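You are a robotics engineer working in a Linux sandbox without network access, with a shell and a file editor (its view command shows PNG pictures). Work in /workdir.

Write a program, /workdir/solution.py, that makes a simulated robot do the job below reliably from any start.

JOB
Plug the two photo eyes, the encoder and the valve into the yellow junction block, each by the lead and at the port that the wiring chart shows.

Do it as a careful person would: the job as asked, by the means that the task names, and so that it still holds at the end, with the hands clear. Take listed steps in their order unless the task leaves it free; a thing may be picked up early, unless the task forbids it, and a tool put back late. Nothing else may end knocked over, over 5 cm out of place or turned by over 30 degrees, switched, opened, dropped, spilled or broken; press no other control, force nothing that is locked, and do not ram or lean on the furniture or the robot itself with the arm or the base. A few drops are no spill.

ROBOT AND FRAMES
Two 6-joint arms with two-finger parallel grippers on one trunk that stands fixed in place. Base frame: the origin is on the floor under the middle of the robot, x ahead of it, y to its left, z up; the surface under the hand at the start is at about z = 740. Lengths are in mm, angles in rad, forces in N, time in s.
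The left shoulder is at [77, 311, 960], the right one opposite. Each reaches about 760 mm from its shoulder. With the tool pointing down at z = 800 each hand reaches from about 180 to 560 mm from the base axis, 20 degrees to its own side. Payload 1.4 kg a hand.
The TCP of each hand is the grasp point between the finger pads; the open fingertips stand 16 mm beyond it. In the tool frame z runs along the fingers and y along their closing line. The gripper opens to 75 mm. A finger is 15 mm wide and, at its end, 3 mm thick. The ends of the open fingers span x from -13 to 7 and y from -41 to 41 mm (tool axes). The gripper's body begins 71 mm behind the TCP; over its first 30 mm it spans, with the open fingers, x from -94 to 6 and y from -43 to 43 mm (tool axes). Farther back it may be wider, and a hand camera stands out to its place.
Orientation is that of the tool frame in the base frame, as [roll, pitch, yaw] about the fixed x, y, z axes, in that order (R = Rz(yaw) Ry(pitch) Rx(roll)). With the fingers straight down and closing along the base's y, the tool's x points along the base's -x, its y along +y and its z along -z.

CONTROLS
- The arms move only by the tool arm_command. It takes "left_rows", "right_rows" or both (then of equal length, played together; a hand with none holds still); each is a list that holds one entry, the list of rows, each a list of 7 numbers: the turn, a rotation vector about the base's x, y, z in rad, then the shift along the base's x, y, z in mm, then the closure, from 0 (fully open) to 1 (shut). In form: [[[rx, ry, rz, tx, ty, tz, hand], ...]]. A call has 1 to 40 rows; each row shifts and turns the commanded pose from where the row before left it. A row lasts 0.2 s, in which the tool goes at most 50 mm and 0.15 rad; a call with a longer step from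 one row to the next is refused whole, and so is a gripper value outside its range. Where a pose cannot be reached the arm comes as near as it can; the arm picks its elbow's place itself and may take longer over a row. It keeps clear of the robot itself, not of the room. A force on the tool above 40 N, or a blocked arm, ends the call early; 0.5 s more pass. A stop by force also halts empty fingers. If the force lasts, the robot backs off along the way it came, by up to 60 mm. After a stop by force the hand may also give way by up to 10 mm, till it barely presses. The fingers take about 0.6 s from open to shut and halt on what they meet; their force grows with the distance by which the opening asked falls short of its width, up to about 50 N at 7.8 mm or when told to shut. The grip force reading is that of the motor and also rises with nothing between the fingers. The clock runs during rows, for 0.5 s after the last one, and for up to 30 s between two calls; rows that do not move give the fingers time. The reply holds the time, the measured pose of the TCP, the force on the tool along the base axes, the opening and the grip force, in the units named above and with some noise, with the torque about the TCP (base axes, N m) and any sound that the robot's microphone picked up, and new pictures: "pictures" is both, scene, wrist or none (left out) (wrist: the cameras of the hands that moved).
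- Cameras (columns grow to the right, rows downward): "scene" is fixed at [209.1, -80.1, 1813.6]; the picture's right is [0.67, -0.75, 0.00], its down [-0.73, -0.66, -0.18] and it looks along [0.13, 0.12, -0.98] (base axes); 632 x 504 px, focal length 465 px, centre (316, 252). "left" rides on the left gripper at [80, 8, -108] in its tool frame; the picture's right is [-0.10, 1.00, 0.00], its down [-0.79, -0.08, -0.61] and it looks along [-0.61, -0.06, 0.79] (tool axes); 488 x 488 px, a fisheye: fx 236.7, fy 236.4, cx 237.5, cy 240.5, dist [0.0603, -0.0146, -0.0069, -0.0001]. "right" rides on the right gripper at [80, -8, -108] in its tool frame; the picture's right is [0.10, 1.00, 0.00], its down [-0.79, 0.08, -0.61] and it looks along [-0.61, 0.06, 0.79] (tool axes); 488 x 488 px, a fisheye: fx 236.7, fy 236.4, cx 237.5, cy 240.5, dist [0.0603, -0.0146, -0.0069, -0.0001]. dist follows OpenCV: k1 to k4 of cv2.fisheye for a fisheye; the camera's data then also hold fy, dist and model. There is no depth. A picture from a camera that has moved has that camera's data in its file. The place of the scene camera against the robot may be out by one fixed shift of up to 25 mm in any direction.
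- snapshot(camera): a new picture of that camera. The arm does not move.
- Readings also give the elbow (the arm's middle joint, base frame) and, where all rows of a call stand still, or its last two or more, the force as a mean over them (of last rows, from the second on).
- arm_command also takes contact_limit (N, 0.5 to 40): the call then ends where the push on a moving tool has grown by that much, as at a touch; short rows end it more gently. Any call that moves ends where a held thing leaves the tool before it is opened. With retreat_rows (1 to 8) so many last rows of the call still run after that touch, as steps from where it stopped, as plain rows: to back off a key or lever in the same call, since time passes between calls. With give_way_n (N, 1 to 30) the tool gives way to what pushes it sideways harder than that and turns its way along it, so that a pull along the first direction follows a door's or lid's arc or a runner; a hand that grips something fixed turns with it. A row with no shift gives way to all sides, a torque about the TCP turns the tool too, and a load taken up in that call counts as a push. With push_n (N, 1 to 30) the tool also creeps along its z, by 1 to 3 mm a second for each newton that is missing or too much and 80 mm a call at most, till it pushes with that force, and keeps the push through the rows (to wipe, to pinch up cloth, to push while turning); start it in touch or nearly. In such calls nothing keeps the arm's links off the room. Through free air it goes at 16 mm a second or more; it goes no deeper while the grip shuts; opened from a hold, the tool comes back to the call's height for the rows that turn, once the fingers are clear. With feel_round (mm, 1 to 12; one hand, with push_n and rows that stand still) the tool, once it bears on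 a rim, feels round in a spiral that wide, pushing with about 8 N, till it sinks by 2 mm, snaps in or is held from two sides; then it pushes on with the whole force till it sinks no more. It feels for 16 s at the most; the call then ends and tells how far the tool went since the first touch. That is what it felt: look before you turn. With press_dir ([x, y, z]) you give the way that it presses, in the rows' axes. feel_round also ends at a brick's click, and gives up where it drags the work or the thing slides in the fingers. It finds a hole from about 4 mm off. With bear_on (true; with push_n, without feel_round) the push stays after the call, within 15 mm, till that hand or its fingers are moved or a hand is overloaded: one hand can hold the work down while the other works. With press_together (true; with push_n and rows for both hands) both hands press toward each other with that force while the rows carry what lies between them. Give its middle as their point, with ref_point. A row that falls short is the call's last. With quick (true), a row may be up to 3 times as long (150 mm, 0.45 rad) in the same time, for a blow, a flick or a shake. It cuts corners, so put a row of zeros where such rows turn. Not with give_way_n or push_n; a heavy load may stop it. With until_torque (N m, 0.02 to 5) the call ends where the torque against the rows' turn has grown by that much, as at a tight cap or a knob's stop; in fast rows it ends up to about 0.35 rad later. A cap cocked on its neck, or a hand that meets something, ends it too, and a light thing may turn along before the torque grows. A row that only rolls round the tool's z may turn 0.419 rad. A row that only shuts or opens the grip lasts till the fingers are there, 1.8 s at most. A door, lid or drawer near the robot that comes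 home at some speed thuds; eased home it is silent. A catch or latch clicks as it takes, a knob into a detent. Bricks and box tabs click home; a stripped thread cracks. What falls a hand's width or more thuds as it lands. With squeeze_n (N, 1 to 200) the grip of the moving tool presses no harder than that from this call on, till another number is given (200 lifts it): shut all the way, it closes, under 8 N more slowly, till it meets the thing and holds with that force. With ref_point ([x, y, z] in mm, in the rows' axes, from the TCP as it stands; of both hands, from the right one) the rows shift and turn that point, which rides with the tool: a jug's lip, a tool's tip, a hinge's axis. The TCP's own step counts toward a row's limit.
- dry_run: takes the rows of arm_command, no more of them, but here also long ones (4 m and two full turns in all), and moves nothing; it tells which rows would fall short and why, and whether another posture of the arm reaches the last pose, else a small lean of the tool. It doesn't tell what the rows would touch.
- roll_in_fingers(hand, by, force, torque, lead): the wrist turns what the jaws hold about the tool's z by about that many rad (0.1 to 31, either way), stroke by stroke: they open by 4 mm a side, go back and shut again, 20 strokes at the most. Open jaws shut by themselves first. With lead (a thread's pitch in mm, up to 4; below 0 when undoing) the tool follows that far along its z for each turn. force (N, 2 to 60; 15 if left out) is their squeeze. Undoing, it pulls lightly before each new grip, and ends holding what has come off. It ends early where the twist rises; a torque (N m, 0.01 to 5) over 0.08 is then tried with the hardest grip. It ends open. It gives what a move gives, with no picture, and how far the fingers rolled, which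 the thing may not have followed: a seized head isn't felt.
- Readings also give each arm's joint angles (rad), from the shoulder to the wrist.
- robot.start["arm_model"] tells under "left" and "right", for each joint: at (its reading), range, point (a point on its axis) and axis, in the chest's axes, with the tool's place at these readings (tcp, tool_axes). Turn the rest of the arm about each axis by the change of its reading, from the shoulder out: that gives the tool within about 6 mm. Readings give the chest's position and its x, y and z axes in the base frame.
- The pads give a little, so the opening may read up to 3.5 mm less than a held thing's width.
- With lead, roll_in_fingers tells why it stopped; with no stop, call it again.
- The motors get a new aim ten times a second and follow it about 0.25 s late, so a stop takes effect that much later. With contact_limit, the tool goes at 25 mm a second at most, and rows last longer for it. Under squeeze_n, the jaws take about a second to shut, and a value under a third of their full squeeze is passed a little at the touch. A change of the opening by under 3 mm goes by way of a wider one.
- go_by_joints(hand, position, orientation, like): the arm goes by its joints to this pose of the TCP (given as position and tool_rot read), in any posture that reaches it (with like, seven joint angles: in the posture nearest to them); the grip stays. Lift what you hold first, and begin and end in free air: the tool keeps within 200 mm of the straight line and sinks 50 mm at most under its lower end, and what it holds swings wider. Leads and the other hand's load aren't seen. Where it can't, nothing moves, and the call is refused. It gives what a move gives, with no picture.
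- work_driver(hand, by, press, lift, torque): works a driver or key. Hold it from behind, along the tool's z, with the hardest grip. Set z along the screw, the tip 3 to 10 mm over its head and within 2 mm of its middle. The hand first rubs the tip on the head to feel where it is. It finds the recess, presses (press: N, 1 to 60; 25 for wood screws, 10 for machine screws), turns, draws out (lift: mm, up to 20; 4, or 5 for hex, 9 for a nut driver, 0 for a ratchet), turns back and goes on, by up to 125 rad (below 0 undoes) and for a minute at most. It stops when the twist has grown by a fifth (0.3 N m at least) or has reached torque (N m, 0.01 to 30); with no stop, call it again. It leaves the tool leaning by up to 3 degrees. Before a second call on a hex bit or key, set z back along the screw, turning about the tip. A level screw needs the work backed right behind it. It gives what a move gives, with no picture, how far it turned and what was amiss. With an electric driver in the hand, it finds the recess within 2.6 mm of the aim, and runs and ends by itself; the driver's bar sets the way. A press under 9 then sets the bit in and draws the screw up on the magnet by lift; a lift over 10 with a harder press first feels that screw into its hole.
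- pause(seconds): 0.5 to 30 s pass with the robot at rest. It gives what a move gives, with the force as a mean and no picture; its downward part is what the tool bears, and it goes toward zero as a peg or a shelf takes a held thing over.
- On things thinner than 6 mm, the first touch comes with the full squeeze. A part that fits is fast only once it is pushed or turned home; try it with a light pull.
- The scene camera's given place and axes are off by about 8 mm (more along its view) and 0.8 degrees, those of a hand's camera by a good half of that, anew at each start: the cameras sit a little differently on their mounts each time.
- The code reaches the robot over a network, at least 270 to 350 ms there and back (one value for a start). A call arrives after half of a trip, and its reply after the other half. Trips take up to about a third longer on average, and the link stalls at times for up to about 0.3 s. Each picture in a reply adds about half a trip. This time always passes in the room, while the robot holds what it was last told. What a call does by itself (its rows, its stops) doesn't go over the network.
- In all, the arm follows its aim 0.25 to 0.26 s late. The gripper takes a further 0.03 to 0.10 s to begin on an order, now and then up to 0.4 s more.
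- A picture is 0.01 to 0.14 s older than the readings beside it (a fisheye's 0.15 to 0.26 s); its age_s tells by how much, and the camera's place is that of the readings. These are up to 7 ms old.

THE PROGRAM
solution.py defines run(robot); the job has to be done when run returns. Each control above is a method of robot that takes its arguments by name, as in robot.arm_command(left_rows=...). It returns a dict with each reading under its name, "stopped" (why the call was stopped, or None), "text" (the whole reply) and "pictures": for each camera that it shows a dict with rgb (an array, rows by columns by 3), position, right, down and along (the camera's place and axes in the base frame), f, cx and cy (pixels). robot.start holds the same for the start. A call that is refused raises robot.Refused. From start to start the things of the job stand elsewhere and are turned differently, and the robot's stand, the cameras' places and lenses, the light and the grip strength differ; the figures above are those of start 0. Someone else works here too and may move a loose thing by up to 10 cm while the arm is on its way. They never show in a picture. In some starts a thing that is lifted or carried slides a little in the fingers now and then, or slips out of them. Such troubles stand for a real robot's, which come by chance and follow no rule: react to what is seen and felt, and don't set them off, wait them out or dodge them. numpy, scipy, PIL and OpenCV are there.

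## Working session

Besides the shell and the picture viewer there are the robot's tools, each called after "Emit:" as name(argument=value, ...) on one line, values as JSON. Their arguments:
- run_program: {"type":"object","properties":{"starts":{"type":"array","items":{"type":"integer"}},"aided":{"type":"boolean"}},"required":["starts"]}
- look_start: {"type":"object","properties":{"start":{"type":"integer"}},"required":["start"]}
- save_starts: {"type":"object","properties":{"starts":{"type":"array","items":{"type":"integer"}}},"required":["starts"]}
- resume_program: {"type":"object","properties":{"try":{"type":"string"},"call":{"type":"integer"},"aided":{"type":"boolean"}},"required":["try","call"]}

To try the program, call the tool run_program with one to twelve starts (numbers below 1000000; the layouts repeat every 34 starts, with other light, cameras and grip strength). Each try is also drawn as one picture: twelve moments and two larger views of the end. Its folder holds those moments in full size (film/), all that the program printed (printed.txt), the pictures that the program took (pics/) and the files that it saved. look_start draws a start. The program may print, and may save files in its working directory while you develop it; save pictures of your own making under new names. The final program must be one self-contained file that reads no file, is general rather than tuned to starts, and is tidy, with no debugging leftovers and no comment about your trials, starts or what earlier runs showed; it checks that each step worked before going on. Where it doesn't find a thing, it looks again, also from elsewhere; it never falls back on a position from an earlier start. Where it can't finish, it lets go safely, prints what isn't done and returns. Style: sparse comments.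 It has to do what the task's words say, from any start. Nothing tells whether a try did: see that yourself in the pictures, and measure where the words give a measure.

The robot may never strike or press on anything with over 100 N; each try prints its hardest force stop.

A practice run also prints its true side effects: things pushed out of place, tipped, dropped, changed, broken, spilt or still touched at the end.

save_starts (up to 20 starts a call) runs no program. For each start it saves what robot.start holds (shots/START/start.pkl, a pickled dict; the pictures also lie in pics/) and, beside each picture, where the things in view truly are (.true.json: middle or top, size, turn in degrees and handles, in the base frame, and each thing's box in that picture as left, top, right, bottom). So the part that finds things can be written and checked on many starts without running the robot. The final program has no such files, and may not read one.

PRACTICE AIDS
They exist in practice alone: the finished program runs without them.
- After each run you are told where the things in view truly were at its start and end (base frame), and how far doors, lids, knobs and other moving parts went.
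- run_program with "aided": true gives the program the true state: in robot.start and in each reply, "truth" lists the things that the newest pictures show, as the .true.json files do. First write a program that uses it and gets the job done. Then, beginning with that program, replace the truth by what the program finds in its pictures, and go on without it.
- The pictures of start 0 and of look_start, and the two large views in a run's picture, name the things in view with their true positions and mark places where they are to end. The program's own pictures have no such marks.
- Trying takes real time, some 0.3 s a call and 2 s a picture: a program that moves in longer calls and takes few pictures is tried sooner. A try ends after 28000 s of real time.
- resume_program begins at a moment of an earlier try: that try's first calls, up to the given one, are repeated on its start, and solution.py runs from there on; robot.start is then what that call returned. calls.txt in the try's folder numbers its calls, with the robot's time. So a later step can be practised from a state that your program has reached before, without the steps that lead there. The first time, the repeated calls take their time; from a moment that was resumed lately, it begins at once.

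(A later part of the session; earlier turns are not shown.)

Emit:
run_program(starts=[0], aided=true)

```text
start 0: the program ran to its end; ended at 66 s after 36 calls; force stops 0; side effects: test green lead a is still touched; picture: runs/009_start0/film.png
truly, at the start (base frame, mm): orange lead middle [632.0, -25.0, 744.0]; orange plug middle [644.0, 232.0, 747.0], turned 173.0 degrees; orange plug middle [628.0, -282.0, 747.0], turned -1.0 degrees; green lead middle [550.0, -54.0, 743.0]; green plug middle [556.0, 206.0, 747.0], turned -1.0 degrees; green plug middle [543.0, -313.0, 747.0], turned 178.0 degrees; purple lead middle [678.0, 94.0, 743.0]; purple plug middle [695.0, 353.0, 747.0], turned 176.0 degrees; purple plug middle [662.0, -165.0, 747.0], turned -3.0 degrees; black lead middle [620.0, 56.0, 744.0]; black plug middle [630.0, 314.0, 746.0], turned -5.0 degrees; black plug middle [611.0, -203.0, 747.0], turned -180.0 degrees
truly, at the end (base frame, mm): orange lead middle [632.0, -25.0, 744.0]; orange plug middle [644.0, 232.0, 747.0], turned 173.0 degrees; orange plug middle [628.0, -282.0, 747.0], turned -1.0 degrees; green lead middle [504.0, 27.0, 801.0]; green plug middle [450.0, 200.0, 811.0], turned -33.0 degrees; green plug middle [536.0, -208.0, 747.0], turned -168.0 degrees; purple lead middle [678.0, 94.0, 743.0]; purple plug middle [695.0, 353.0, 747.0], turned 176.0 degrees; purple plug middle [662.0, -165.0, 747.0], turned -3.0 degrees; black lead middle [620.0, 56.0, 744.0]; black plug middle [630.0, 314.0, 746.0], turned -5.0 degrees; black plug middle [611.0, -203.0, 747.0], turned -180.0 degrees
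touch [551.9 199.7 760.3] [3.0, -3.2, 2.8] [-0.04, 0.05, 0.05] 25.4 ["stopped in row 20 (left hand): the force on the tool changed by as much as was asked; the commanded pose now lies on the row's line, as far along as the tool got"]
grip [551.  199.7 759.4] [-0.69, 0.16, 0.4] [0.03, -0.01, 0.02] 11.7 []
fit 0.58 0.68 ctr [448.54 197.37 838.34] ax [ 0.03  0.01 -1.  ] e [-1.18 -2.28 19.76] truth [([446.0, 198.0, 837.0], -33.0, 3)]
fit 0.6 0.43 ctr [463.27 196.95 829.78] ax [-0.02  0.   -1.  ] e [12.21 -3.03 11.19] truth [([448.0, 200.0, 825.0], -33.0, 2)]
fit 0.58 0.68 ctr [439.07 204.02 819.85] ax [ 0.09 -0.02 -1.  ] e [-9.24  3.51  1.35] truth [([436.0, 205.0, 819.0], -33.0, 3)]
fit 0.58 0.69 ctr [448.55 200.18 822.83] ax [ 0.07 -0.02 -1.  ] e [-0.12 -0.28  4.3 ] truth [([446.0, 201.0, 822.0], -33.0, 3)]
fit 0.58 0.69 ctr [448.88 199.98 821.85] ax [ 0.1  -0.02 -0.99] e [ 0.9  -0.62  3.39] truth [([446.0, 201.0, 820.0], -33.0, 3)]
down [437.8 204.4 814.7] [-0.17, 0.2, 1.14] [0.03, 0.0, 0.0] 11.6 []
    [([446.0, 200.0, 818.0], -33.0, 3)]
down [438.2 204.5 813.1] [-0.56, -0.02, 1.22] [0.02, 0.05, 0.03] 11.6 []
    [([446.0, 200.0, 817.0], -33.0, 3)]
down [439.  203.9 812.4] [0.01, 0.46, 0.94] [0.0, 0.04, 0.0] 11.6 []
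    [([447.0, 200.0, 816.0], -33.0, 3)]
down [440.  204.  811.6] [0.28, 0.1, 1.72] [0.06, 0.04, -0.04] 11.6 []
    [([448.0, 200.0, 815.0], -32.0, 5)]
down [440.1 203.9 809.8] [-3.9, 1.44, 5.59] [0.01, 0.11, -0.02] 11.6 []
    [([448.0, 200.0, 814.0], -32.0, 5)]
down [440.  203.5 808.3] [-6.33, 1.84, 7.7] [0.0, 0.1, -0.02] 11.6 []
    [([448.0, 200.0, 813.0], -32.0, 5)]
down [441.2 203.2 807.2] [-8.43, 2.28, 10.15] [0.01, 0.13, -0.02] 11.6 []
    [([449.0, 200.0, 812.0], -32.0, 3)]
down [442.  203.9 806.5] [-9.68, 2.56, 11.34] [0.05, 0.19, 0.01] 11.6 []
    [([449.0, 200.0, 811.0], -32.0, 2)]
down [443.2 203.9 805.6] [-8.23, 1.63, 9.33] [0.02, 0.06, 0.02] 11.6 []
    [([450.0, 200.0, 811.0], -33.0, 1)]
```

```bash
cd /workdir; head -n 12 runs/009_start0/printed.txt; tail -n 30 runs/009_start0/calls.txt | tr '\n' ';'
```

```text
touch [551.9 199.7 760.3] [3.0, -3.2, 2.8] [-0.04, 0.05, 0.05] 25.4 ["stopped in row 20 (left hand): the force on the tool changed by as much as was asked; the commanded pose now lies on the row's line, as far along as the tool got"]
grip [551.  199.7 759.4] [-0.69, 0.16, 0.4] [0.03, -0.01, 0.02] 11.7 []
fit 0.58 0.68 ctr [448.54 197.37 838.34] ax [ 0.03  0.01 -1.  ] e [-1.18 -2.28 19.76] truth [([446.0, 198.0, 837.0], -33.0, 3)]
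fit 0.6 0.43 ctr [463.27 196.95 829.78] ax [-0.02  0.   -1.  ] e [12.21 -3.03 11.19] truth [([448.0, 200.0, 825.0], -33.0, 2)]
fit 0.58 0.68 ctr [439.07 204.02 819.85] ax [ 0.09 -0.02 -1.  ] e [-9.24  3.51  1.35] truth [([436.0, 205.0, 819.0], -33.0, 3)]
fit 0.58 0.69 ctr [448.55 200.18 822.83] ax [ 0.07 -0.02 -1.  ] e [-0.12 -0.28  4.3 ] truth [([446.0, 201.0, 822.0], -33.0, 3)]
fit 0.58 0.69 ctr [448.88 199.98 821.85] ax [ 0.1  -0.02 -0.99] e [ 0.9  -0.62  3.39] truth [([446.0, 201.0, 820.0], -33.0, 3)]
down [437.8 204.4 814.7] [-0.17, 0.2, 1.14] [0.03, 0.0, 0.0] 11.6 []
    [([446.0, 200.0, 818.0], -33.0, 3)]
down [438.2 204.5 813.1] [-0.56, -0.02, 1.22] [0.02, 0.05, 0.03] 11.6 []
    [([446.0, 200.0, 817.0], -33.0, 3)]
down [439.  203.9 812.4] [0.01, 0.46, 0.94] [0.0, 0.04, 0.0] 11.6 []
7 16.0 s snapshot;8 21.1 s arm_command;9 22.7 s arm_command;10 23.3 s snapshot;11 27.4 s arm_command;12 27.7 s snapshot;13 32.0 s arm_command;14 32.3 s snapshot;15 36.7 s arm_command;16 37.1 s snapshot;17 41.2 s arm_command;18 41.6 s snapshot;19 46.0 s arm_command;20 46.3 s snapshot;21 48.4 s arm_command;22 48.7 s snapshot;23 50.8 s arm_command;24 51.1 s snapshot;25 53.1 s arm_command;26 53.5 s snapshot;27 55.5 s arm_command;28 55.9 s snapshot;29 57.9 s arm_command;30 58.2 s snapshot;31 60.3 s arm_command;32 60.6 s snapshot;33 62.6 s arm_command;34 63.1 s snapshot;35 65.1 s arm_command;36 65.5 s snapshot;
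```

```bash
cd /workdir; ls dev runs; wc -l dev/*.py
```

```text
dev:
arm.py
ba.pkl
ba.py
base.py
cam.py
e1.py
e2.py
e3.py
e4.py
e5.py
kin.py
lib.py
model.py
mont.py
plate.py
plate0.py
show.py
stats.py
t1.py
t2.py
t3.py
t4.py
t5.py

runs:
002_start1
004_start0
005_start0
006_start0
007_start0
007_start1
007_start8
008_start0
008_start8
009_start0
   44 dev/arm.py
   51 dev/ba.py
   40 dev/base.py
   39 dev/cam.py
   19 dev/e1.py
   16 dev/e2.py
   24 dev/e3.py
   14 dev/e4.py
   45 dev/e5.py
   42 dev/kin.py
   20 dev/lib.py
  209 dev/model.py
   14 dev/mont.py
   27 dev/plate.py
   41 dev/plate0.py
   19 dev/show.py
   14 dev/stats.py
   23 dev/t1.py
   14 dev/t2.py
   14 dev/t3.py
    8 dev/t4.py
   32 dev/t5.py
  769 total
```

```bash
cd /workdir; cat dev/kin.py dev/cam.py dev/arm.py dev/base.py
```

```text
import numpy as np
from scipy.spatial.transform import Rotation as Rot

def rv(v): return Rot.from_rotvec(np.asarray(v,float)).as_matrix()
def logr(R): return Rot.from_matrix(R).as_rotvec()
def unit(v):
    v=np.asarray(v,float); return v/np.linalg.norm(v)

class Kin:
    def __init__(self, start, side):
        m=start['arm_model'][side]
        C=np.array(start['chest axes'],float).T; c=np.array(start['chest position'],float)
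        self.idx=[i for i,a in enumerate(m['axis']) if np.linalg.norm(a)>.5]
        self.at=np.array(m['at'])[self.idx]
        self.lim=np.array(m['range'])[self.idx]
        self.pt=np.array(m['point'])[self.idx]@C.T+c
        self.ax=np.array([unit(a) for a in np.array(m['axis'])[self.idx]@C.T])
        self.p0=C@np.array(m['tcp'])+c
        self.R0=Rot.from_matrix(C@np.array(m['tool_axes']).T).as_matrix()
    def fk(self,q,jac=False):
        R=np.eye(3); t=np.zeros(3); A=[];P=[]
        for a,p,d in zip(self.ax,self.pt,np.asarray(q)-self.at):
            A.append(R@a);P.append(R@p+t)
            K=np.array([[0,-a[2],a[1]],[a[2],0,-a[0]],[-a[1],a[0],0]])
            Q=np.eye(3)+np.sin(d)*K+(1-np.cos(d))*K@K
            t=t+R@(p-Q@p); R=R@Q
        p=R@self.p0+t; R=R@self.R0
        if not jac: return p,R
        A=np.array(A);P=np.array(P)
        return p,R,np.vstack([np.cross(A,p-P).T,A.T]),P
    def ik(self,p,R,q=None,margin=0.03,it=60):
        q=self.at.copy() if q is None else np.array(q,float)
        W=np.array([1,1,1,200,200,200.])
        for _ in range(it):
            pp,RR,J,_P=self.fk(q,True)
            e=np.r_[p-pp,logr(R@RR.T)]*W
            if np.linalg.norm(e)<.05: break
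            J=J*W[:,None]
            dq=np.linalg.solve(J.T@J+100*np.eye(6),J.T@e)
            dq*=min(1,.4/np.abs(dq).max())
            q=np.clip(q+dq,self.lim[:,0]+margin,self.lim[:,1]-margin)
        return q,np.linalg.norm(e)
import cv2, copy
class Cam:
    def __init__(s,p):
        s.rgb=p['rgb']; s.t=np.array(p['position'],float); s.float=s.rgb.astype(np.float32)
        s.R=Rot.from_matrix(np.c_[p['right'],p['down'],p['along']]).as_matrix()
        s.f=np.array([p['f'],p.get('fy',p['f'])]); s.c=np.array([p['cx'],p['cy']],float)
        s.k=np.array(p['dist'],float) if p.get('model')=='fisheye' else None
    def at(s,R,t):
        c=copy.copy(s); c.R,c.t=R,np.array(t,float); return c
    def within(s,R,t):
        return s.at(R.T@s.R,(s.t-t)@R)
    def moved(s,x,pivot):
        Q=rv(x[3:]); return s.within(Q,pivot+x[:3]-Q@pivot)
    def pix(s,v):
        v=np.asarray(v,float)
        if s.k is None: return v[...,:2]/np.maximum(v[...,2:],1e-6)*s.f+s.c
        r=np.hypot(v[...,0],v[...,1])+1e-12; th=np.minimum(np.arctan2(r,v[...,2]),1.5); t2=th*th; k=s.k
        d=th*(1+t2*(k[0]+t2*(k[1]+t2*(k[2]+t2*k[3]))))
        return v[...,:2]*(d/r)[...,None]*s.f+s.c
    def proj(s,P): return s.pix((np.asarray(P,float)-s.t)@s.R)
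    def sees(s,P,margin=5):
        uv=s.proj(P); h,w=s.rgb.shape[:2]
        ok=(uv>margin).all(-1)&(uv<[w-margin,h-margin]).all(-1)
        return ok if s.k is None else ok&(np.linalg.norm(uv-s.c,axis=-1)<265-margin)
    def cray(s,uv):
        m=(np.asarray(uv,float)-s.c)/s.f
        if s.k is None: v=np.concatenate([m,np.ones_like(m[...,:1])],-1)
        else:
            d=np.hypot(m[...,0],m[...,1])+1e-12; th=d.copy(); k=s.k
            for _ in range(8):
                t2=th*th; th=d/(1+t2*(k[0]+t2*(k[1]+t2*(k[2]+t2*k[3]))))
            v=np.concatenate([m*(np.sin(th)/d)[...,None],np.cos(th)[...,None]],-1)
        return v/np.linalg.norm(v,axis=-1,keepdims=True)
    def ray(s,uv): return s.cray(uv)@s.R.T
    def onz(s,uv,z):
        v=s.ray(uv); return s.t+v*((z-s.t[2])/v[...,2])[...,None]
    def warp(s,P):
        uv=s.proj(P).astype(np.float32)
        return cv2.remap(s.rgb,uv[...,0],uv[...,1],cv2.INTER_CUBIC)
class Arm:
    def __init__(self, job, side):
        self.job, self.side = job, side
        self.sign = 1 if side == 'left' else -1
        self.kin = Kin(job.start, side)
        self.closure = 0.

    def read(self, name):
        return self.job.last[f'{self.side}_{name}']

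    @property
    def p(self):
        return np.array(self.read('position'))

    @property
    def R(self):
        return Rot.from_euler('xyz', self.read('tool_rot')).as_matrix()

    @property
    def q(self):
        return np.array(self.read('joint angles'))[self.kin.idx]

    def send(self, steps, rest=0, **options):
        rows = [[float(v) for v in (*s, self.closure)] for s in list(steps) + [np.zeros(6)] * rest]
        for k in range(0, len(rows), 40):
            self.job.last = reply = self.job.robot.arm_command(**{self.side + '_rows': [rows[k:k + 40]]}, **options)
            if reply['stopped'] or 'out of reach' in reply['text']:
                return False
        return True

    def follow(self, poses, **options):
        poses = [(self.p, self.R)] + list(poses)
        return self.send([np.r_[logr(Rb @ Ra.T), b - a] for (a, Ra), (b, Rb) in zip(poses, poses[1:])], **options)

    def shift(self, d, turn=(0, 0, 0), speed=25, **options):
        n = int(max(1, np.ceil(np.linalg.norm(d) / speed), np.ceil(np.linalg.norm(turn) / .1)))
        return self.send([np.r_[turn, d] / n] * n, **options)

    def line(self, p, R, **options):
        return self.shift(p - self.p, logr(R @ self.R.T), **options)

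    def open_to(self, width, **options):
        self.closure = 1 - width / 75
        return self.send([], **{'rest': 1, **options})
import pickle, time
class Hand:
    def __init__(self, robot, side):
        self.robot=robot; self.side=side; self.kin=Kin(robot.start,side) if 'arm_model' in robot.start else None
        self.r=robot.start; self.grip=0.
        self.cp,self.cR=self.p.copy(),self.R.copy()
    @property
    def p(self): return np.array(self.r[self.side+'_position'])
    @property
    def R(self): return Rot.from_euler('xyz',self.r[self.side+'_tool_rot']).as_matrix()
    @property
    def q(self): return np.delete(self.r[self.side+'_joint angles'],2)
    def rep(self,tag=''):
        r=self.r;s=self.side
        print(tag,'t=%.1f'%r['time_s'],'p',self.p,'err',np.round(self.p-self.cp,1),np.round(np.degrees(logr(self.R@self.cR.T)),1),'F',r[s+'_force'],'T',r[s+'_wrist_torque'],'w',r[s+'_grip_width'],r[s+'_gripper_force'],'q',self.q,r['stopped'] or '')
    def go(self,p=None,R=None,grip=None,speed=40,turn=.14,wait=0,**kw):
        p=self.cp if p is None else np.array(p,float); R=self.cR if R is None else R
        if grip is not None: self.grip=grip
        w=logr(R@self.cR.T); d=p-self.cp
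        n=int(max(1,np.ceil(np.linalg.norm(d)/speed),np.ceil(np.linalg.norm(w)/turn)))
        rows=[[*(w/n),*(d/n),self.grip]]*n+[[0,0,0,0,0,0,self.grip]]*wait
        rows=[[float(v) for v in r] for r in rows]
        self.r=self.robot.arm_command(**{self.side+'_rows':[rows]},**kw)
        self.cp,self.cR=p,R
        return self.r
NS=[0]
def save(r,name):
    pickle.dump(r,open(name+'.pkl','wb'))
def pose(az,pitch,roll=0):
    R0=np.diag([-1.,1,-1])
    return rv([0,0,np.radians(az)])@rv([0,-np.radians(pitch),0])@R0@rv([0,0,np.radians(roll)])
np.set_printoptions(precision=2,suppress=True,linewidth=200)
def graspR(d,alpha,lean):
    """d: tip direction; lean: vector along which the fingers come down"""
    d=unit(d); n=unit(lean-d*(lean@d)); a=np.radians(alpha)
    z=np.cos(a)*d+np.sin(a)*n; x=np.sin(a)*d-np.cos(a)*n
    return np.c_[x,np.cross(z,x),z]
def lean(b): return np.array([np.sin(np.radians(b)),0,-np.cos(np.radians(b))])
def things(r,name): return [t for t in r.get('truth',[]) if t['name']==name]
def G(w): return 1-w/75.
```

```bash
cd /workdir; cat dev/model.py dev/plate.py; cat dev/e5.py; cat dev/lib.py
```

```text
# colour of each material: log brightness, log blue/red, log green/magenta
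LOOKS = dict(unknown=(0, 0, 0), table=(-.1, .42, .03), steel=(0, .03, 0), yellow=(0, -1.3, .5), navy=(-.95, .4, 0),
             black=(-1.1, 0, 0), red=(-.5, -1, -.55), blue=(-.2, 1.1, -.1), label=(.25, 0, 0), brass=(-.2, -.7, .15),
             hole=(-.8, 0, 0), green=(-.3, .35, .6), orange=(-.05, -1.2, -.1), purple=(-.5, .5, -.6))
MATS = list(LOOKS)
LOOK = np.array([LOOKS[m] for m in MATS], float)
SPREAD = np.array([.35, .12, .08])


def features(rgb):
    l = np.log(rgb.astype(np.float32) + 15)
    r, g, b = l[..., 0], l[..., 1], l[..., 2]
    return np.stack([np.log(rgb.astype(np.float32).mean(-1) + 15), b - r, g - (r + b) / 2], -1)


def sample(img, uv):
    shape = uv.shape[:-1]
    uv = uv.reshape(-1, 2).astype(np.float32)
    n = len(uv)
    uv = np.concatenate([uv, np.zeros((-n % 512, 2), np.float32)]).reshape(-1, 512, 2)
    out = cv2.remap(img, uv[..., 0], uv[..., 1], cv2.INTER_LINEAR, borderMode=cv2.BORDER_REPLICATE)
    return out.reshape(-1, *img.shape[2:])[:n].reshape(*shape, *img.shape[2:])


class Box:
    def __init__(self, mat, x, y, z):
        self.mat, self.lo, self.hi = MATS.index(mat), np.array([x[0], y[0], z[0]], float), np.array([x[1], y[1], z[1]], float)

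    def hit(self, o, d):
        a, b = (self.lo - o) / d, (self.hi - o) / d
        near = np.minimum(a, b)
        t = near.max(1)
        return np.where((t < np.maximum(a, b).min(1)) & (t > 0), t, np.inf), near.argmax(1)

    def edges(self, eye, counts):
        P, T = [], []
        for k in range(3):
            n = counts[k]
            i, j = (k + 1) % 3, (k + 2) % 3
            for a in (self.lo, self.hi) if n else ():
                for b in (self.lo, self.hi):
                    p = np.empty((n, 3))
                    p[:, k] = np.linspace(self.lo[k] + 1.5, self.hi[k] - 1.5, n + 2)[1:-1]
                    p[:, i], p[:, j] = a[i], b[j]
                    P.append(p)
                    T.append(np.tile(np.eye(3)[k], (n, 1)))
        return np.vstack(P), np.vstack(T)

    def counts(self):
        return [0 if s < 5 else int(min(s / 2.5, 14 + s / 6)) for s in self.hi - self.lo]


class Cyl:
    def __init__(self, mat, axis, centre, r, span, r_end=None):
        self.mat, self.k, self.r, self.span = MATS.index(mat), axis, r, span
        self.ij = [i for i in range(3) if i != axis]
        self.c = np.array(centre, float)
        self.taper = 0 if r_end is None else (r_end - r) / (span[1] - span[0])

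    def radius(self, along):
        return self.r + self.taper * (along - self.span[0])

    def hit(self, o, d):
        q, e, r, s = o[self.ij] - self.c, d[:, self.ij], self.radius(o[self.k]), self.taper * d[:, self.k]
        a, b = (e * e).sum(1) - s * s, e @ q - s * r
        disc = b * b - a * (q @ q - r * r)
        root = np.sqrt(np.maximum(disc, 0))
        ends = (np.array(self.span)[:, None] - o[self.k]) / d[:, self.k]
        side, cap = (-b - root) / a, ends.min(0)
        t = np.maximum(side, cap)
        ok = (disc > 0) & (t < np.minimum((root - b) / a, ends.max(0))) & (t > 0)
        return np.where(ok, t, np.inf), (cap > side).astype(int)

    def edges(self, eye, counts):
        n, m = counts
        q = eye[self.ij] - self.c
        graze = np.arctan2(q[1], q[0]) + np.array([-1, 1]) * np.arccos(np.clip(self.radius(eye[self.k]) / (np.hypot(*q) + 1e-9), -1, 1))
        ring = (np.arange(n) + .5) * 2 * np.pi / n + graze[0]
        ang = np.r_[ring, ring, np.repeat(graze, m)]
        out = np.c_[np.cos(ang), np.sin(ang)]
        P, T = np.zeros((2, len(ang), 3))
        P[:, self.k] = np.r_[np.repeat(self.span, n), np.tile(np.linspace(*self.span, m + 2)[1:-1], 2)]
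        P[:, self.ij] = self.c + self.radius(P[:, self.k, None]) * out
        T[:2 * n, self.ij] = out[:2 * n, ::-1] * [-1, 1]
        T[2 * n:, self.ij] = self.taper * out[2 * n:]
        T[2 * n:, self.k] = 1
        return P, T

    def counts(self):
        h = self.span[1] - self.span[0]
        return int(self.density * (6 + 2 * self.r)), 0 if h < 3 else int(self.density * h / 1.5)

    density = 1


def cast(solids, o, d):
    d = np.where(np.abs(d) < 1e-9, 1e-9, d)
    t, mat, face = np.full(len(d), np.inf), np.zeros(len(d), int), np.full(len(d), -1)
    for i, s in enumerate(solids):
        ts, f = s.hit(o, d)
        m = ts < t
        t[m], mat[m], face[m] = ts[m], s.mat, 3 * i + f[m]
    return t, mat, face


class Outline:
    """The edges of a model that a camera sees, with the change of colour across each."""

    def __init__(self, cam, solids, plain=(), hidden=None, counts=None):
        counts = counts or [s.counts() for s in solids]
        P, T = map(np.vstack, zip(*[s.edges(cam.t, c) for s, c in zip(solids, counts)]))
        uv = cam.proj(P)
        tang = cam.proj(P + .5 * T) - uv
        size = np.linalg.norm(tang, axis=1)
        n = np.c_[tang[:, 1], -tang[:, 0]] / (size[:, None] + 1e-9)
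        idx = np.flatnonzero(cam.sees(P) & (size > .08))
        if hidden is not None:
            idx = idx[sample(hidden, uv[idx]) == 0]
        P, uv, n, size = P[idx], uv[idx], n[idx], size[idx]
        everything = list(solids) + list(plain)
        dist = np.linalg.norm(P - cam.t, axis=1)
        seen = cast(everything, cam.t, (P - cam.t) / dist[:, None])[0] > dist - .3
        (_, m0, f0), (_, m1, f1), (_, m2, f2), (_, m3, f3) = (cast(everything, cam.t, cam.ray(uv + k * n)) for k in (-1.6, -.15, .15, 1.6))
        diff = (LOOK[m3] - LOOK[m0]) / SPREAD
        strength = np.linalg.norm(diff, axis=1)
        signed = strength > np.where((m0 > 0) & (m3 > 0), 1, 2.5)
        ok = seen & (f1 != f2) & (f0 != f3) & (m0 == m1) & (m2 == m3)
        self.weight = (np.where(signed, np.minimum(strength / 3, 1), np.where(m0 == m3, .2, .5)) * np.minimum(size * 3, 1))[ok]
        self.axis = (diff / (strength[:, None] + 1e-9) / SPREAD * signed[:, None])[ok]
        self.expect = np.where(signed, np.clip(strength, 1.5, 5), 1.5)[ok]
        self.idx, self.P, self.n, self.signed = idx[ok], P[ok], n[ok], signed[ok]

    def response(self, step):
        """How well colour steps (points, ..., 3) match the expected ones, from 0 to 1."""
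        shape = (-1,) + (1,) * (step.ndim - 2)
        along = np.maximum((step * self.axis.reshape(*shape, 3)).sum(-1), 0)
        s = np.where(self.signed.reshape(shape), along, np.linalg.norm(step / SPREAD, axis=-1))
        return np.tanh(s / (.6 * self.expect.reshape(shape)))

    def match(self, cam, reach):
        """Pixel positions of the picture's edges next to the model's, and how sure each is."""
        uv = cam.proj(self.P)
        s = np.arange(-reach - 2.5, reach + 2.51, .5)
        at = uv[:, None] + s[:, None] * self.n[:, None]
        side = self.n[:, None, ::-1] * [.7, -.7]
        rgb = sum(sample(cam.float, at + k * side) for k in (-1, 0, 1)) / 3
        f = features(rgb)
        rows = np.arange(len(uv))
        grad = np.linalg.norm(rgb[:, 6:-4] - rgb[:, 4:-6], axis=-1)
        resp = self.response(f[:, 8:-2] - f[:, 2:-8])
        s = s[5:-5]
        peak = np.zeros(grad.shape, bool)
        peak[:, 1:-1] = (grad[:, 1:-1] >= grad[:, :-2]) & (grad[:, 1:-1] > grad[:, 2:])
        score = peak * resp * np.exp(-.5 * (s / reach) ** 2) * (grad / (grad.max(1, keepdims=True) + 1e-6)) ** .3
        k = np.clip(score.argmax(1), 1, len(s) - 2)
        a, b, c = grad[rows, k - 1], grad[rows, k], grad[rows, k + 1]
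        shift = s[k] + .25 * np.clip((a - c) / np.minimum(a - 2 * b + c, -1e-6), -1, 1)
        return uv + shift[:, None] * self.n, resp[rows, k] * peak[rows, k]


def jacobian(cam, P, pivot):
    uv = cam.proj(P)
    moves = [np.broadcast_to(e, P.shape) for e in np.eye(3)] + [np.cross(e, P - pivot) for e in np.eye(3)]
    return uv, np.stack([(cam.proj(P + m * h) - uv) / h for m, h in zip(moves, [.1] * 3 + [1e-3] * 3)], -1)


def search(cam, outline, pivot, spread, rng, tries=1500):
    """The camera that lays the outline best on the picture, within the given spread."""
    pick = rng.choice(len(outline.P), min(350, len(outline.P)), False, outline.weight / outline.weight.sum())
    part = copy.copy(outline)
    for name in ('P', 'n', 'axis', 'expect', 'signed', 'weight'):
        setattr(part, name, getattr(outline, name)[pick])
    uv, J = jacobian(cam, part.P, pivot)
    f = features(cam.rgb)
    mean, cov = np.zeros(6), np.diag(spread ** 2)
    for _ in range(7):
        wobble = np.median(np.sqrt(np.einsum('nik,kl,nil->n', J, cov, J)))
        blur = float(np.clip(wobble / 4, 1, 5))
        smooth = cv2.GaussianBlur(f, (0, 0), blur)
        X = rng.multivariate_normal(mean, cov, tries)
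        at = uv[:, None] + (J @ X.T).transpose(0, 2, 1)
        off = part.n[:, None] * blur
        step = sample(smooth, at + off) - sample(smooth, at - off)
        score = part.weight @ part.response(step * .8) / part.weight.sum() - .003 * ((X / spread) ** 2).sum(1)
        best = X[np.argsort(-score)[:tries // 40]]
        mean, cov = best.mean(0), np.cov(best.T) * 1.3 + np.diag(spread ** 2) * 1e-4
    return cam.moved(mean, pivot)


def refine(cam, make_outline, pivot, spread, reaches=(5, 3, 2, 1.5)):
    """Fits the camera to the picture's edges. Returns it, the share of edges found and its covariance."""
    total = np.zeros(6)
    for reach in reaches:
        outline = make_outline(cam)
        if len(outline.P) < 30:
            return cam, 0., np.diag(spread ** 2)
        found, sure = outline.match(cam, reach)
        uv, J = jacobian(cam, outline.P, pivot)
        A, b = np.einsum('ni,nik->nk', outline.n, J), ((found - uv) * outline.n).sum(1)
        x = np.zeros(6)
        for scale in np.geomspace(reach * .6, max(.45, reach * .15), 6):
            r = b - A @ x
            w = outline.weight * sure / (1 + (r / scale) ** 2) ** 2
            H = (A.T * w) @ A + np.diag(1 / spread ** 2)
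            x = np.linalg.solve(H, (A.T * w) @ b - total / spread ** 2)
        total += x
        cam = cam.moved(x, pivot)
    share = outline.weight @ (sure * (np.abs(b - A @ x) < .9)) / outline.weight.sum()
    return cam, share, np.linalg.inv(H)
# Plate frame: x across the plate (away from the robot), y along it, z up from the bench; mm.
SOCKETS = {name: np.array(p) for name, p in {
    **{port: (10.6, 95 - 38 * k, 41.2) for k, port in enumerate('ABCDEF')},
    'near eye': (10.5, 295, 53.6), 'far eye': (10.5, 200, 53.6),
    'encoder': (20.6, -200, 71.5), 'valve': (26.4, -295, 53.6)}.items()}


def plate_model():
    parts = [Box('steel', (-64.1, 64.1), (-358.9, 358.9), (9.9, 10)), Box('yellow', (-27, 27.5), (-124.2, 124.2), (10, 33.2))]
    for x, y, z in SOCKETS.values():
        parts += [Cyl('steel', 2, (x, y), 9.3, (z - 8.5, z - 6)), Cyl('steel', 2, (x, y), 7.7, (z - 6, z)),
                  Cyl('hole', 2, (x, y), 2.9, (z - .1, z + .05))]
    for y in (295, 200, -200, -295):
        parts.append(Box('label', (-59.6, -41.6), (y - 37, y + 37), (10, 10.1)))
    for y in (295, 200):
        parts += [Box('navy', (-24, 24.8), (y - 11.5, y + 11.5), (10.4, 45)), Cyl('green', 2, (-15.6, y), 1.8, (45, 45.5))]
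        parts += [Cyl('red', 0, (y, z), 4.8, (-24.8, -24)) for z in (19.4, 33.5)]
    parts += [Box('steel', (-1.4, 4.4), (-225.7, -174.3), (10, 61.3)), Box('steel', (-27.5, -1.4), (-225.7, -174.3), (10, 11.9)),
              Cyl('black', 0, (-200, 34.5), 24.6, (4.4, 33.8)), Box('black', (4.4, 32.1), (-210.4, -189.6), (34.5, 63.1)),
              Box('steel', (-33.6, 10.8), (-306.8, -283.2), (12, 37.7)), Box('black', (10.8, 40.7), (-307.5, -282.5), (11, 45))]
    for x in (-23.4, -5.4):
        parts += [Cyl('brass', 2, (x, -295), 5.5, (37.7, 44.8)), Cyl('blue', 2, (x, -295), 4.7, (44.8, 47.8))]
    return parts


PLATE = plate_model()
BENCH = [Box('table', (-100, 300), (-480, 480), (-20, 0))]
class Job: pass
def run(robot):
    job=Job(); job.robot=robot; job.last=robot.start
    import os
    job.start=pickle.load(open('/workdir/shots/0/start.pkl','rb'))
    L=Arm(job,'left'); rng=np.random.default_rng(0)
    ORG=np.array([440,0,740.]); n=[0]
    def truth(r): return [(t['centre'],t['yaw'],t['tilt']) for t in things(r,'green plug') if t['centre'][1]>100]
    def shot():
        r=robot.snapshot(camera='left'); r['last']={k:v for k,v in job.last.items() if k!='pictures'}; save(r,'s%02d'%n[0]); n[0]+=1
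        return Cam(r['pictures']['left']),r
    def rep(tag):
        r=job.last; print(tag,L.p,r.get('left_mean force',r['left_force']),r['left_wrist_torque'],r['left_grip_width'],[l for l in r['text'].split('\n') if not l.startswith(('left_','right_','chest','time','left joints','right joints'))])
    R=graspR([0,1,0],57,lean(10))
    c=np.array([553,204,747.]); low=np.array([-6,0,16.])
    L.closure=G(26)
    L.line(np.array([480,230,880]),R)
    L.line(c+[0,0,20]-R@low,R,rest=2)
    L.shift([0,0,-40],speed=2,contact_limit=10,rest=2); rep('touch')
    L.open_to(0,rest=4); rep('grip'); shot()
    L.shift([0,0,60],speed=15,rest=2); shot()
    sock=SOCKETS['far eye']
    Rp=pose(-10,57)
    tip=np.array([-6,0,9.])+25*np.array([np.sin(1),0,np.cos(1)])
    L.line(ORG+sock+[0,0,50]-Rp@tip,Rp)
    L.line(ORG+sock+[0,0,14]-Rp@tip,Rp,rest=2)
    fix=None
    for it in range(5):
        c0,r=shot(); c=c0.within(np.eye(3),ORG)
        m=gripmask(c); m[165:,220:265]=1
        mk=lambda c:Outline(c,PLATE,BENCH,m); sp=np.array([10,10,8,.04,.04,.04])
        c=search(c,mk(c),sock,sp,rng); c,sh,cov=refine(c,mk,sock,sp)
        d=np.array([np.sin(1),0,np.cos(1)]); Rk=np.c_[np.cross([0,1,0],d),[0,1,0],d]
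        k=c0.within(L.R@Rk,L.p+L.R@np.array([-6,0,9.]))
        S=plugmodel('green'); mk=lambda k:Outline(k,S); sp=np.array([4,4,4,.03,.05,.001])
        k=search(k,mk(k),np.zeros(3),sp,rng,600); k,sh2,cov2=refine(k,mk,np.zeros(3),sp)
        Q=c.R@k.R.T; ctr=c.t-Q@k.t; ax=Q[:,2]; e=ctr+25*ax-sock
        print('fit',round(sh,2),round(sh2,2),'ctr',ctr+ORG,'ax',ax,'e',e,'truth',truth(r))
        if it==4: break
        w=np.cross(ax,[0,0,-1.]) if it<2 else np.zeros(3)
        arm=L.R@tip
        L.shift(np.array([0,0,8 if it<1 else 4])-e-np.cross(w,arm),w,rest=2)
    for k in range(9):
        L.shift([0,0,-2],speed=1,contact_limit=20,rest=3); rep('down'); print('   ',truth(shot()[1]))
        if job.last['stopped']: break
exec(open('/workdir/dev/kin.py').read()); exec(open('/workdir/dev/base.py').read()); exec(open('/workdir/dev/cam.py').read())
def ld(f,c=None):
    r=pickle.load(open(f,'rb')); P=r['pictures']; return Cam(P[c] if c else list(P.values())[0])
def wr(n,im): cv2.imwrite('/workdir/view/'+n+'.png',np.ascontiguousarray(im[:,:,::-1]))
def grid(c0,ex,ey,w,h,s):
    u=(np.arange(int(w*s))+.5)/s-w/2; v=(np.arange(int(h*s))+.5)/s-h/2
    return np.asarray(c0,float)+u[None,:,None]*np.asarray(ex,float)+v[:,None,None]*np.asarray(ey,float)
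def gam(im,g=.7): return (255*(im/255.)**g).astype(np.uint8)
def gridlines(im,c0,w,h,s,step=20):
    im=gam(im).copy()
    for y in range(-600,600,step):
        u=int((c0[1]-y+w/2)*s)
        if 0<=u<im.shape[1]:
            im[:12,u]=(255,0,0); cv2.putText(im,str(y),(u+2,22),0,.35,(255,0,0),1)
    for x in range(-200,900,step):
        v=int((c0[0]-x+h/2)*s)
        if 0<=v<im.shape[0]:
            im[v,:12]=(255,0,0); cv2.putText(im,str(x),(14,v+4),0,.35,(255,0,0),1)
    return im
exec(open('/workdir/dev/model.py').read()); exec(open('/workdir/dev/plate0.py').read())
```

```bash
cd /workdir; cat dev/plate0.py; cat dev/show.py; cat runs/009_start0/printed.txt | cut -c1-260; cat runs/009_start0/calls.txt | cut -c1-150; cat shots/0/*.true.json | head -80; ls shots/0 shots/0/pics
```

```text
PAR=dict(fl=9,fh=1.2,nfz=13,led_r=2,px=63,py=353,pz=8,lx0=-59,lx1=-41,ly=37,bx0=-27,bx1=26,by=122,bz=32,sx=9,pitch=37,sz=40,cr=8,hr=2.8,
 y1=194,y2=287,y3=-196,y4=-290,ex0=-23,ex1=24,ey=11.5,ez0=10,ez=48,esx=10,esz=56,l1=20,l2=36,lr=6,
 nx0=-1,nx1=5,ny=26,nz=58,nf=-26,dx1=33,dr=25,dz=34,ox0=8,ox1=32,oy=11,oz=62,nsx=20,nsz=70,
 vx0=-34,vx1=8,vy=11,vz=38,cx1=34,cy=13,cz=46,vsx=21,vsz=54,f1=-23,f2=-5,fz=50,fr=5,fz0=47,led=-12)
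def build(p):
    p=type('P',(),p)
    S=[Box('steel',(-p.px,p.px),(-p.py,p.py),(p.pz-.1,p.pz)),Box('yellow',(p.bx0,p.bx1),(-p.by,p.by),(p.pz,p.bz))]
    def sock(x,y,z0,z): S.extend([Cyl('steel',2,(x,y),p.fl,(z0,z0+p.fh)),Cyl('steel',2,(x,y),p.cr,(z0,z)),Cyl('hole',2,(x,y),p.hr,(z-.1,z+.05))])
    for k in range(6): sock(p.sx,(2.5-k)*p.pitch,p.bz,p.sz)
    for y in (p.y1,p.y2,p.y3,p.y4): S.append(Box('label',(p.lx0,p.lx1),(y-p.ly,y+p.ly),(p.pz,p.pz+.1)))
    for y in (p.y1,p.y2):
        S.append(Box('navy',(p.ex0,p.ex1),(y-p.ey,y+p.ey),(p.ez0,p.ez))); sock(p.esx,y,p.ez,p.esz)
        S+=[Cyl('red',0,(y,z),p.lr,(p.ex0-.8,p.ex0)) for z in (p.l1,p.l2)]
        S.append(Cyl('green',2,(p.led,y),p.led_r,(p.ez,p.ez+.5)))
    y=p.y3
    S+=[Box('steel',(p.nx0,p.nx1),(y-p.ny,y+p.ny),(p.pz,p.nz)),Box('steel',(p.nf,p.nx0),(y-p.ny,y+p.ny),(p.pz,p.nfz)),
        Cyl('black',0,(y,p.dz),p.dr,(p.nx1,p.dx1)),Box('black',(p.ox0,p.ox1),(y-p.oy,y+p.oy),(p.dz,p.oz))]; sock(p.nsx,y,p.oz,p.nsz)
    y=p.y4
    S+=[Box('steel',(p.vx0,p.vx1),(y-p.vy,y+p.vy),(p.pz+2,p.vz)),Box('black',(p.vx1,p.cx1),(y-p.cy,y+p.cy),(p.pz+1,p.cz))]; sock(p.vsx,y,p.cz,p.vsz)
    for x in (p.f1,p.f2): S+=[Cyl('brass',2,(x,y),5.5,(p.vz,p.fz0)),Cyl('blue',2,(x,y),p.fr,(p.fz0,p.fz))]
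    return S
TABLE=[Box('table',(-100,300),(-480,480),(-20,0))]
def overlay(cam,o,sc=2,found=None):
    im=cv2.resize(gam(cam.rgb),None,fx=sc,fy=sc,interpolation=cv2.INTER_CUBIC)
    for (u,v),s,w in zip((cam.proj(o.P)+.5)*sc-.5,o.signed,o.weight):
        cv2.circle(im,(int(round(u)),int(round(v))),0 if sc<3 else 1,(255,0,255) if s else (0,255,0),-1)
    return im
def gripmask(cam):
    m=np.zeros(cam.rgb.shape[:2],np.uint8)
    if cam.k is not None: m[200:,80:430]=1
    return m
PP=dict(tip=25,pin=2.4,nut0=15,nr=7,body0=7,br=6.5,body1=-13,b0=4.3,b1=2.8,end=-25)
def plugmodel(col,p=PP):
    p=type('P',(),p)
    S=[Cyl('steel',2,(0,0),p.pin,(p.nut0,p.tip-2)),Cyl('steel',2,(0,0),p.pin,(p.tip-2,p.tip),1.2),Cyl('steel',2,(0,0),p.nr,(p.body0,p.nut0)),
       Cyl(col,2,(0,0),p.br,(p.body1,p.body0)),Cyl(col,2,(0,0),p.b1,(p.end,p.body1),p.b0)]
    for s in S: s.density=2
    return S
def lying(yaw):
    d=np.array([np.cos(yaw),np.sin(yaw),0]); return np.c_[[0,0,1],np.cross(d,[0,0,1]),d]
UNDER=[Box('table',(-30,-7.1),(-200,200),(-200,200))]
import sys,pickle,cv2,numpy as np,glob
# usage: show.py out cols scale [crop x0,y0,x1,y1] files...
out,cols,sc=sys.argv[1],int(sys.argv[2]),float(sys.argv[3]);a=sys.argv[4:]
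crop=None
if ',' in a[0]: crop=[int(v) for v in a[0].split(',')];a=a[1:]
ims=[]
for f in a:
    if f.endswith('.pkl'):
        L=[p['rgb'][:,:,::-1] for p in pickle.load(open(f,'rb'))['pictures'].values()]
    else: L=[cv2.imread(f)]
    for im in L:
        if crop: im=im[crop[1]:crop[3],crop[0]:crop[2]]
        im=cv2.resize(im,None,fx=sc,fy=sc,interpolation=cv2.INTER_CUBIC if sc>1 else cv2.INTER_AREA)
        cv2.putText(im,f.split('/')[-1][:-4],(3,14),0,.5,(0,255,255),1)
        ims.append(im)
h=max(i.shape[0] for i in ims);w=max(i.shape[1] for i in ims)
ims=[cv2.copyMakeBorder(i,0,h-i.shape[0],0,w-i.shape[1],0) for i in ims]
while len(ims)%cols: ims.append(ims[0]*0)
cv2.imwrite('view/'+out+'.png',np.vstack([np.hstack(ims[k:k+cols]) for k in range(0,len(ims),cols)]))
touch [551.9 199.7 760.3] [3.0, -3.2, 2.8] [-0.04, 0.05, 0.05] 25.4 ["stopped in row 20 (left hand): the force on the tool changed by as much as was asked; the commanded pose now lies on the row's line, as far along as the tool got"]
grip [551.  199.7 759.4] [-0.69, 0.16, 0.4] [0.03, -0.01, 0.02] 11.7 []
fit 0.58 0.68 ctr [448.54 197.37 838.34] ax [ 0.03  0.01 -1.  ] e [-1.18 -2.28 19.76] truth [([446.0, 198.0, 837.0], -33.0, 3)]
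fit 0.6 0.43 ctr [463.27 196.95 829.78] ax [-0.02  0.   -1.  ] e [12.21 -3.03 11.19] truth [([448.0, 200.0, 825.0], -33.0, 2)]
fit 0.58 0.68 ctr [439.07 204.02 819.85] ax [ 0.09 -0.02 -1.  ] e [-9.24  3.51  1.35] truth [([436.0, 205.0, 819.0], -33.0, 3)]
fit 0.58 0.69 ctr [448.55 200.18 822.83] ax [ 0.07 -0.02 -1.  ] e [-0.12 -0.28  4.3 ] truth [([446.0, 201.0, 822.0], -33.0, 3)]
fit 0.58 0.69 ctr [448.88 199.98 821.85] ax [ 0.1  -0.02 -0.99] e [ 0.9  -0.62  3.39] truth [([446.0, 201.0, 820.0], -33.0, 3)]
down [437.8 204.4 814.7] [-0.17, 0.2, 1.14] [0.03, 0.0, 0.0] 11.6 []
    [([446.0, 200.0, 818.0], -33.0, 3)]
down [438.2 204.5 813.1] [-0.56, -0.02, 1.22] [0.02, 0.05, 0.03] 11.6 []
    [([446.0, 200.0, 817.0], -33.0, 3)]
down [439.  203.9 812.4] [0.01, 0.46, 0.94] [0.0, 0.04, 0.0] 11.6 []
    [([447.0, 200.0, 816.0], -33.0, 3)]
down [440.  204.  811.6] [0.28, 0.1, 1.72] [0.06, 0.04, -0.04] 11.6 []
    [([448.0, 200.0, 815.0], -32.0, 5)]
down [440.1 203.9 809.8] [-3.9, 1.44, 5.59] [0.01, 0.11, -0.02] 11.6 []
    [([448.0, 200.0, 814.0], -32.0, 5)]
down [440.  203.5 808.3] [-6.33, 1.84, 7.7] [0.0, 0.1, -0.02] 11.6 []
    [([448.0, 200.0, 813.0], -32.0, 5)]
down [441.2 203.2 807.2] [-8.43, 2.28, 10.15] [0.01, 0.13, -0.02] 11.6 []
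    [([449.0, 200.0, 812.0], -32.0, 3)]
down [442.  203.9 806.5] [-9.68, 2.56, 11.34] [0.05, 0.19, 0.01] 11.6 []
    [([449.0, 200.0, 811.0], -32.0, 2)]
down [443.2 203.9 805.6] [-8.23, 1.63, 9.33] [0.02, 0.06, 0.02] 11.6 []
    [([450.0, 200.0, 811.0], -33.0, 1)]
1 4.2 s arm_command
2 6.4 s arm_command
3 11.3 s arm_command
4 13.1 s arm_command
5 13.5 s snapshot
6 15.7 s arm_command
7 16.0 s snapshot
8 21.1 s arm_command
9 22.7 s arm_command
10 23.3 s snapshot
11 27.4 s arm_command
12 27.7 s snapshot
13 32.0 s arm_command
14 32.3 s snapshot
15 36.7 s arm_command
16 37.1 s snapshot
17 41.2 s arm_command
18 41.6 s snapshot
19 46.0 s arm_command
20 46.3 s snapshot
21 48.4 s arm_command
22 48.7 s snapshot
23 50.8 s arm_command
24 51.1 s snapshot
25 53.1 s arm_command
26 53.5 s snapshot
27 55.5 s arm_command
28 55.9 s snapshot
29 57.9 s arm_command
30 58.2 s snapshot
31 60.3 s arm_command
32 60.6 s snapshot
33 62.6 s arm_command
34 63.1 s snapshot
35 65.1 s arm_command
36 65.5 s snapshot
shots/0:
pics
start.pkl

shots/0/pics:
000_left.json
000_left.png
000_left.true.json
000_right.json
000_right.png
000_right.true.json
000_scene.json
000_scene.png
000_scene.true.jsoncat: 'shots/0/*.true.json': No such file or directory
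```

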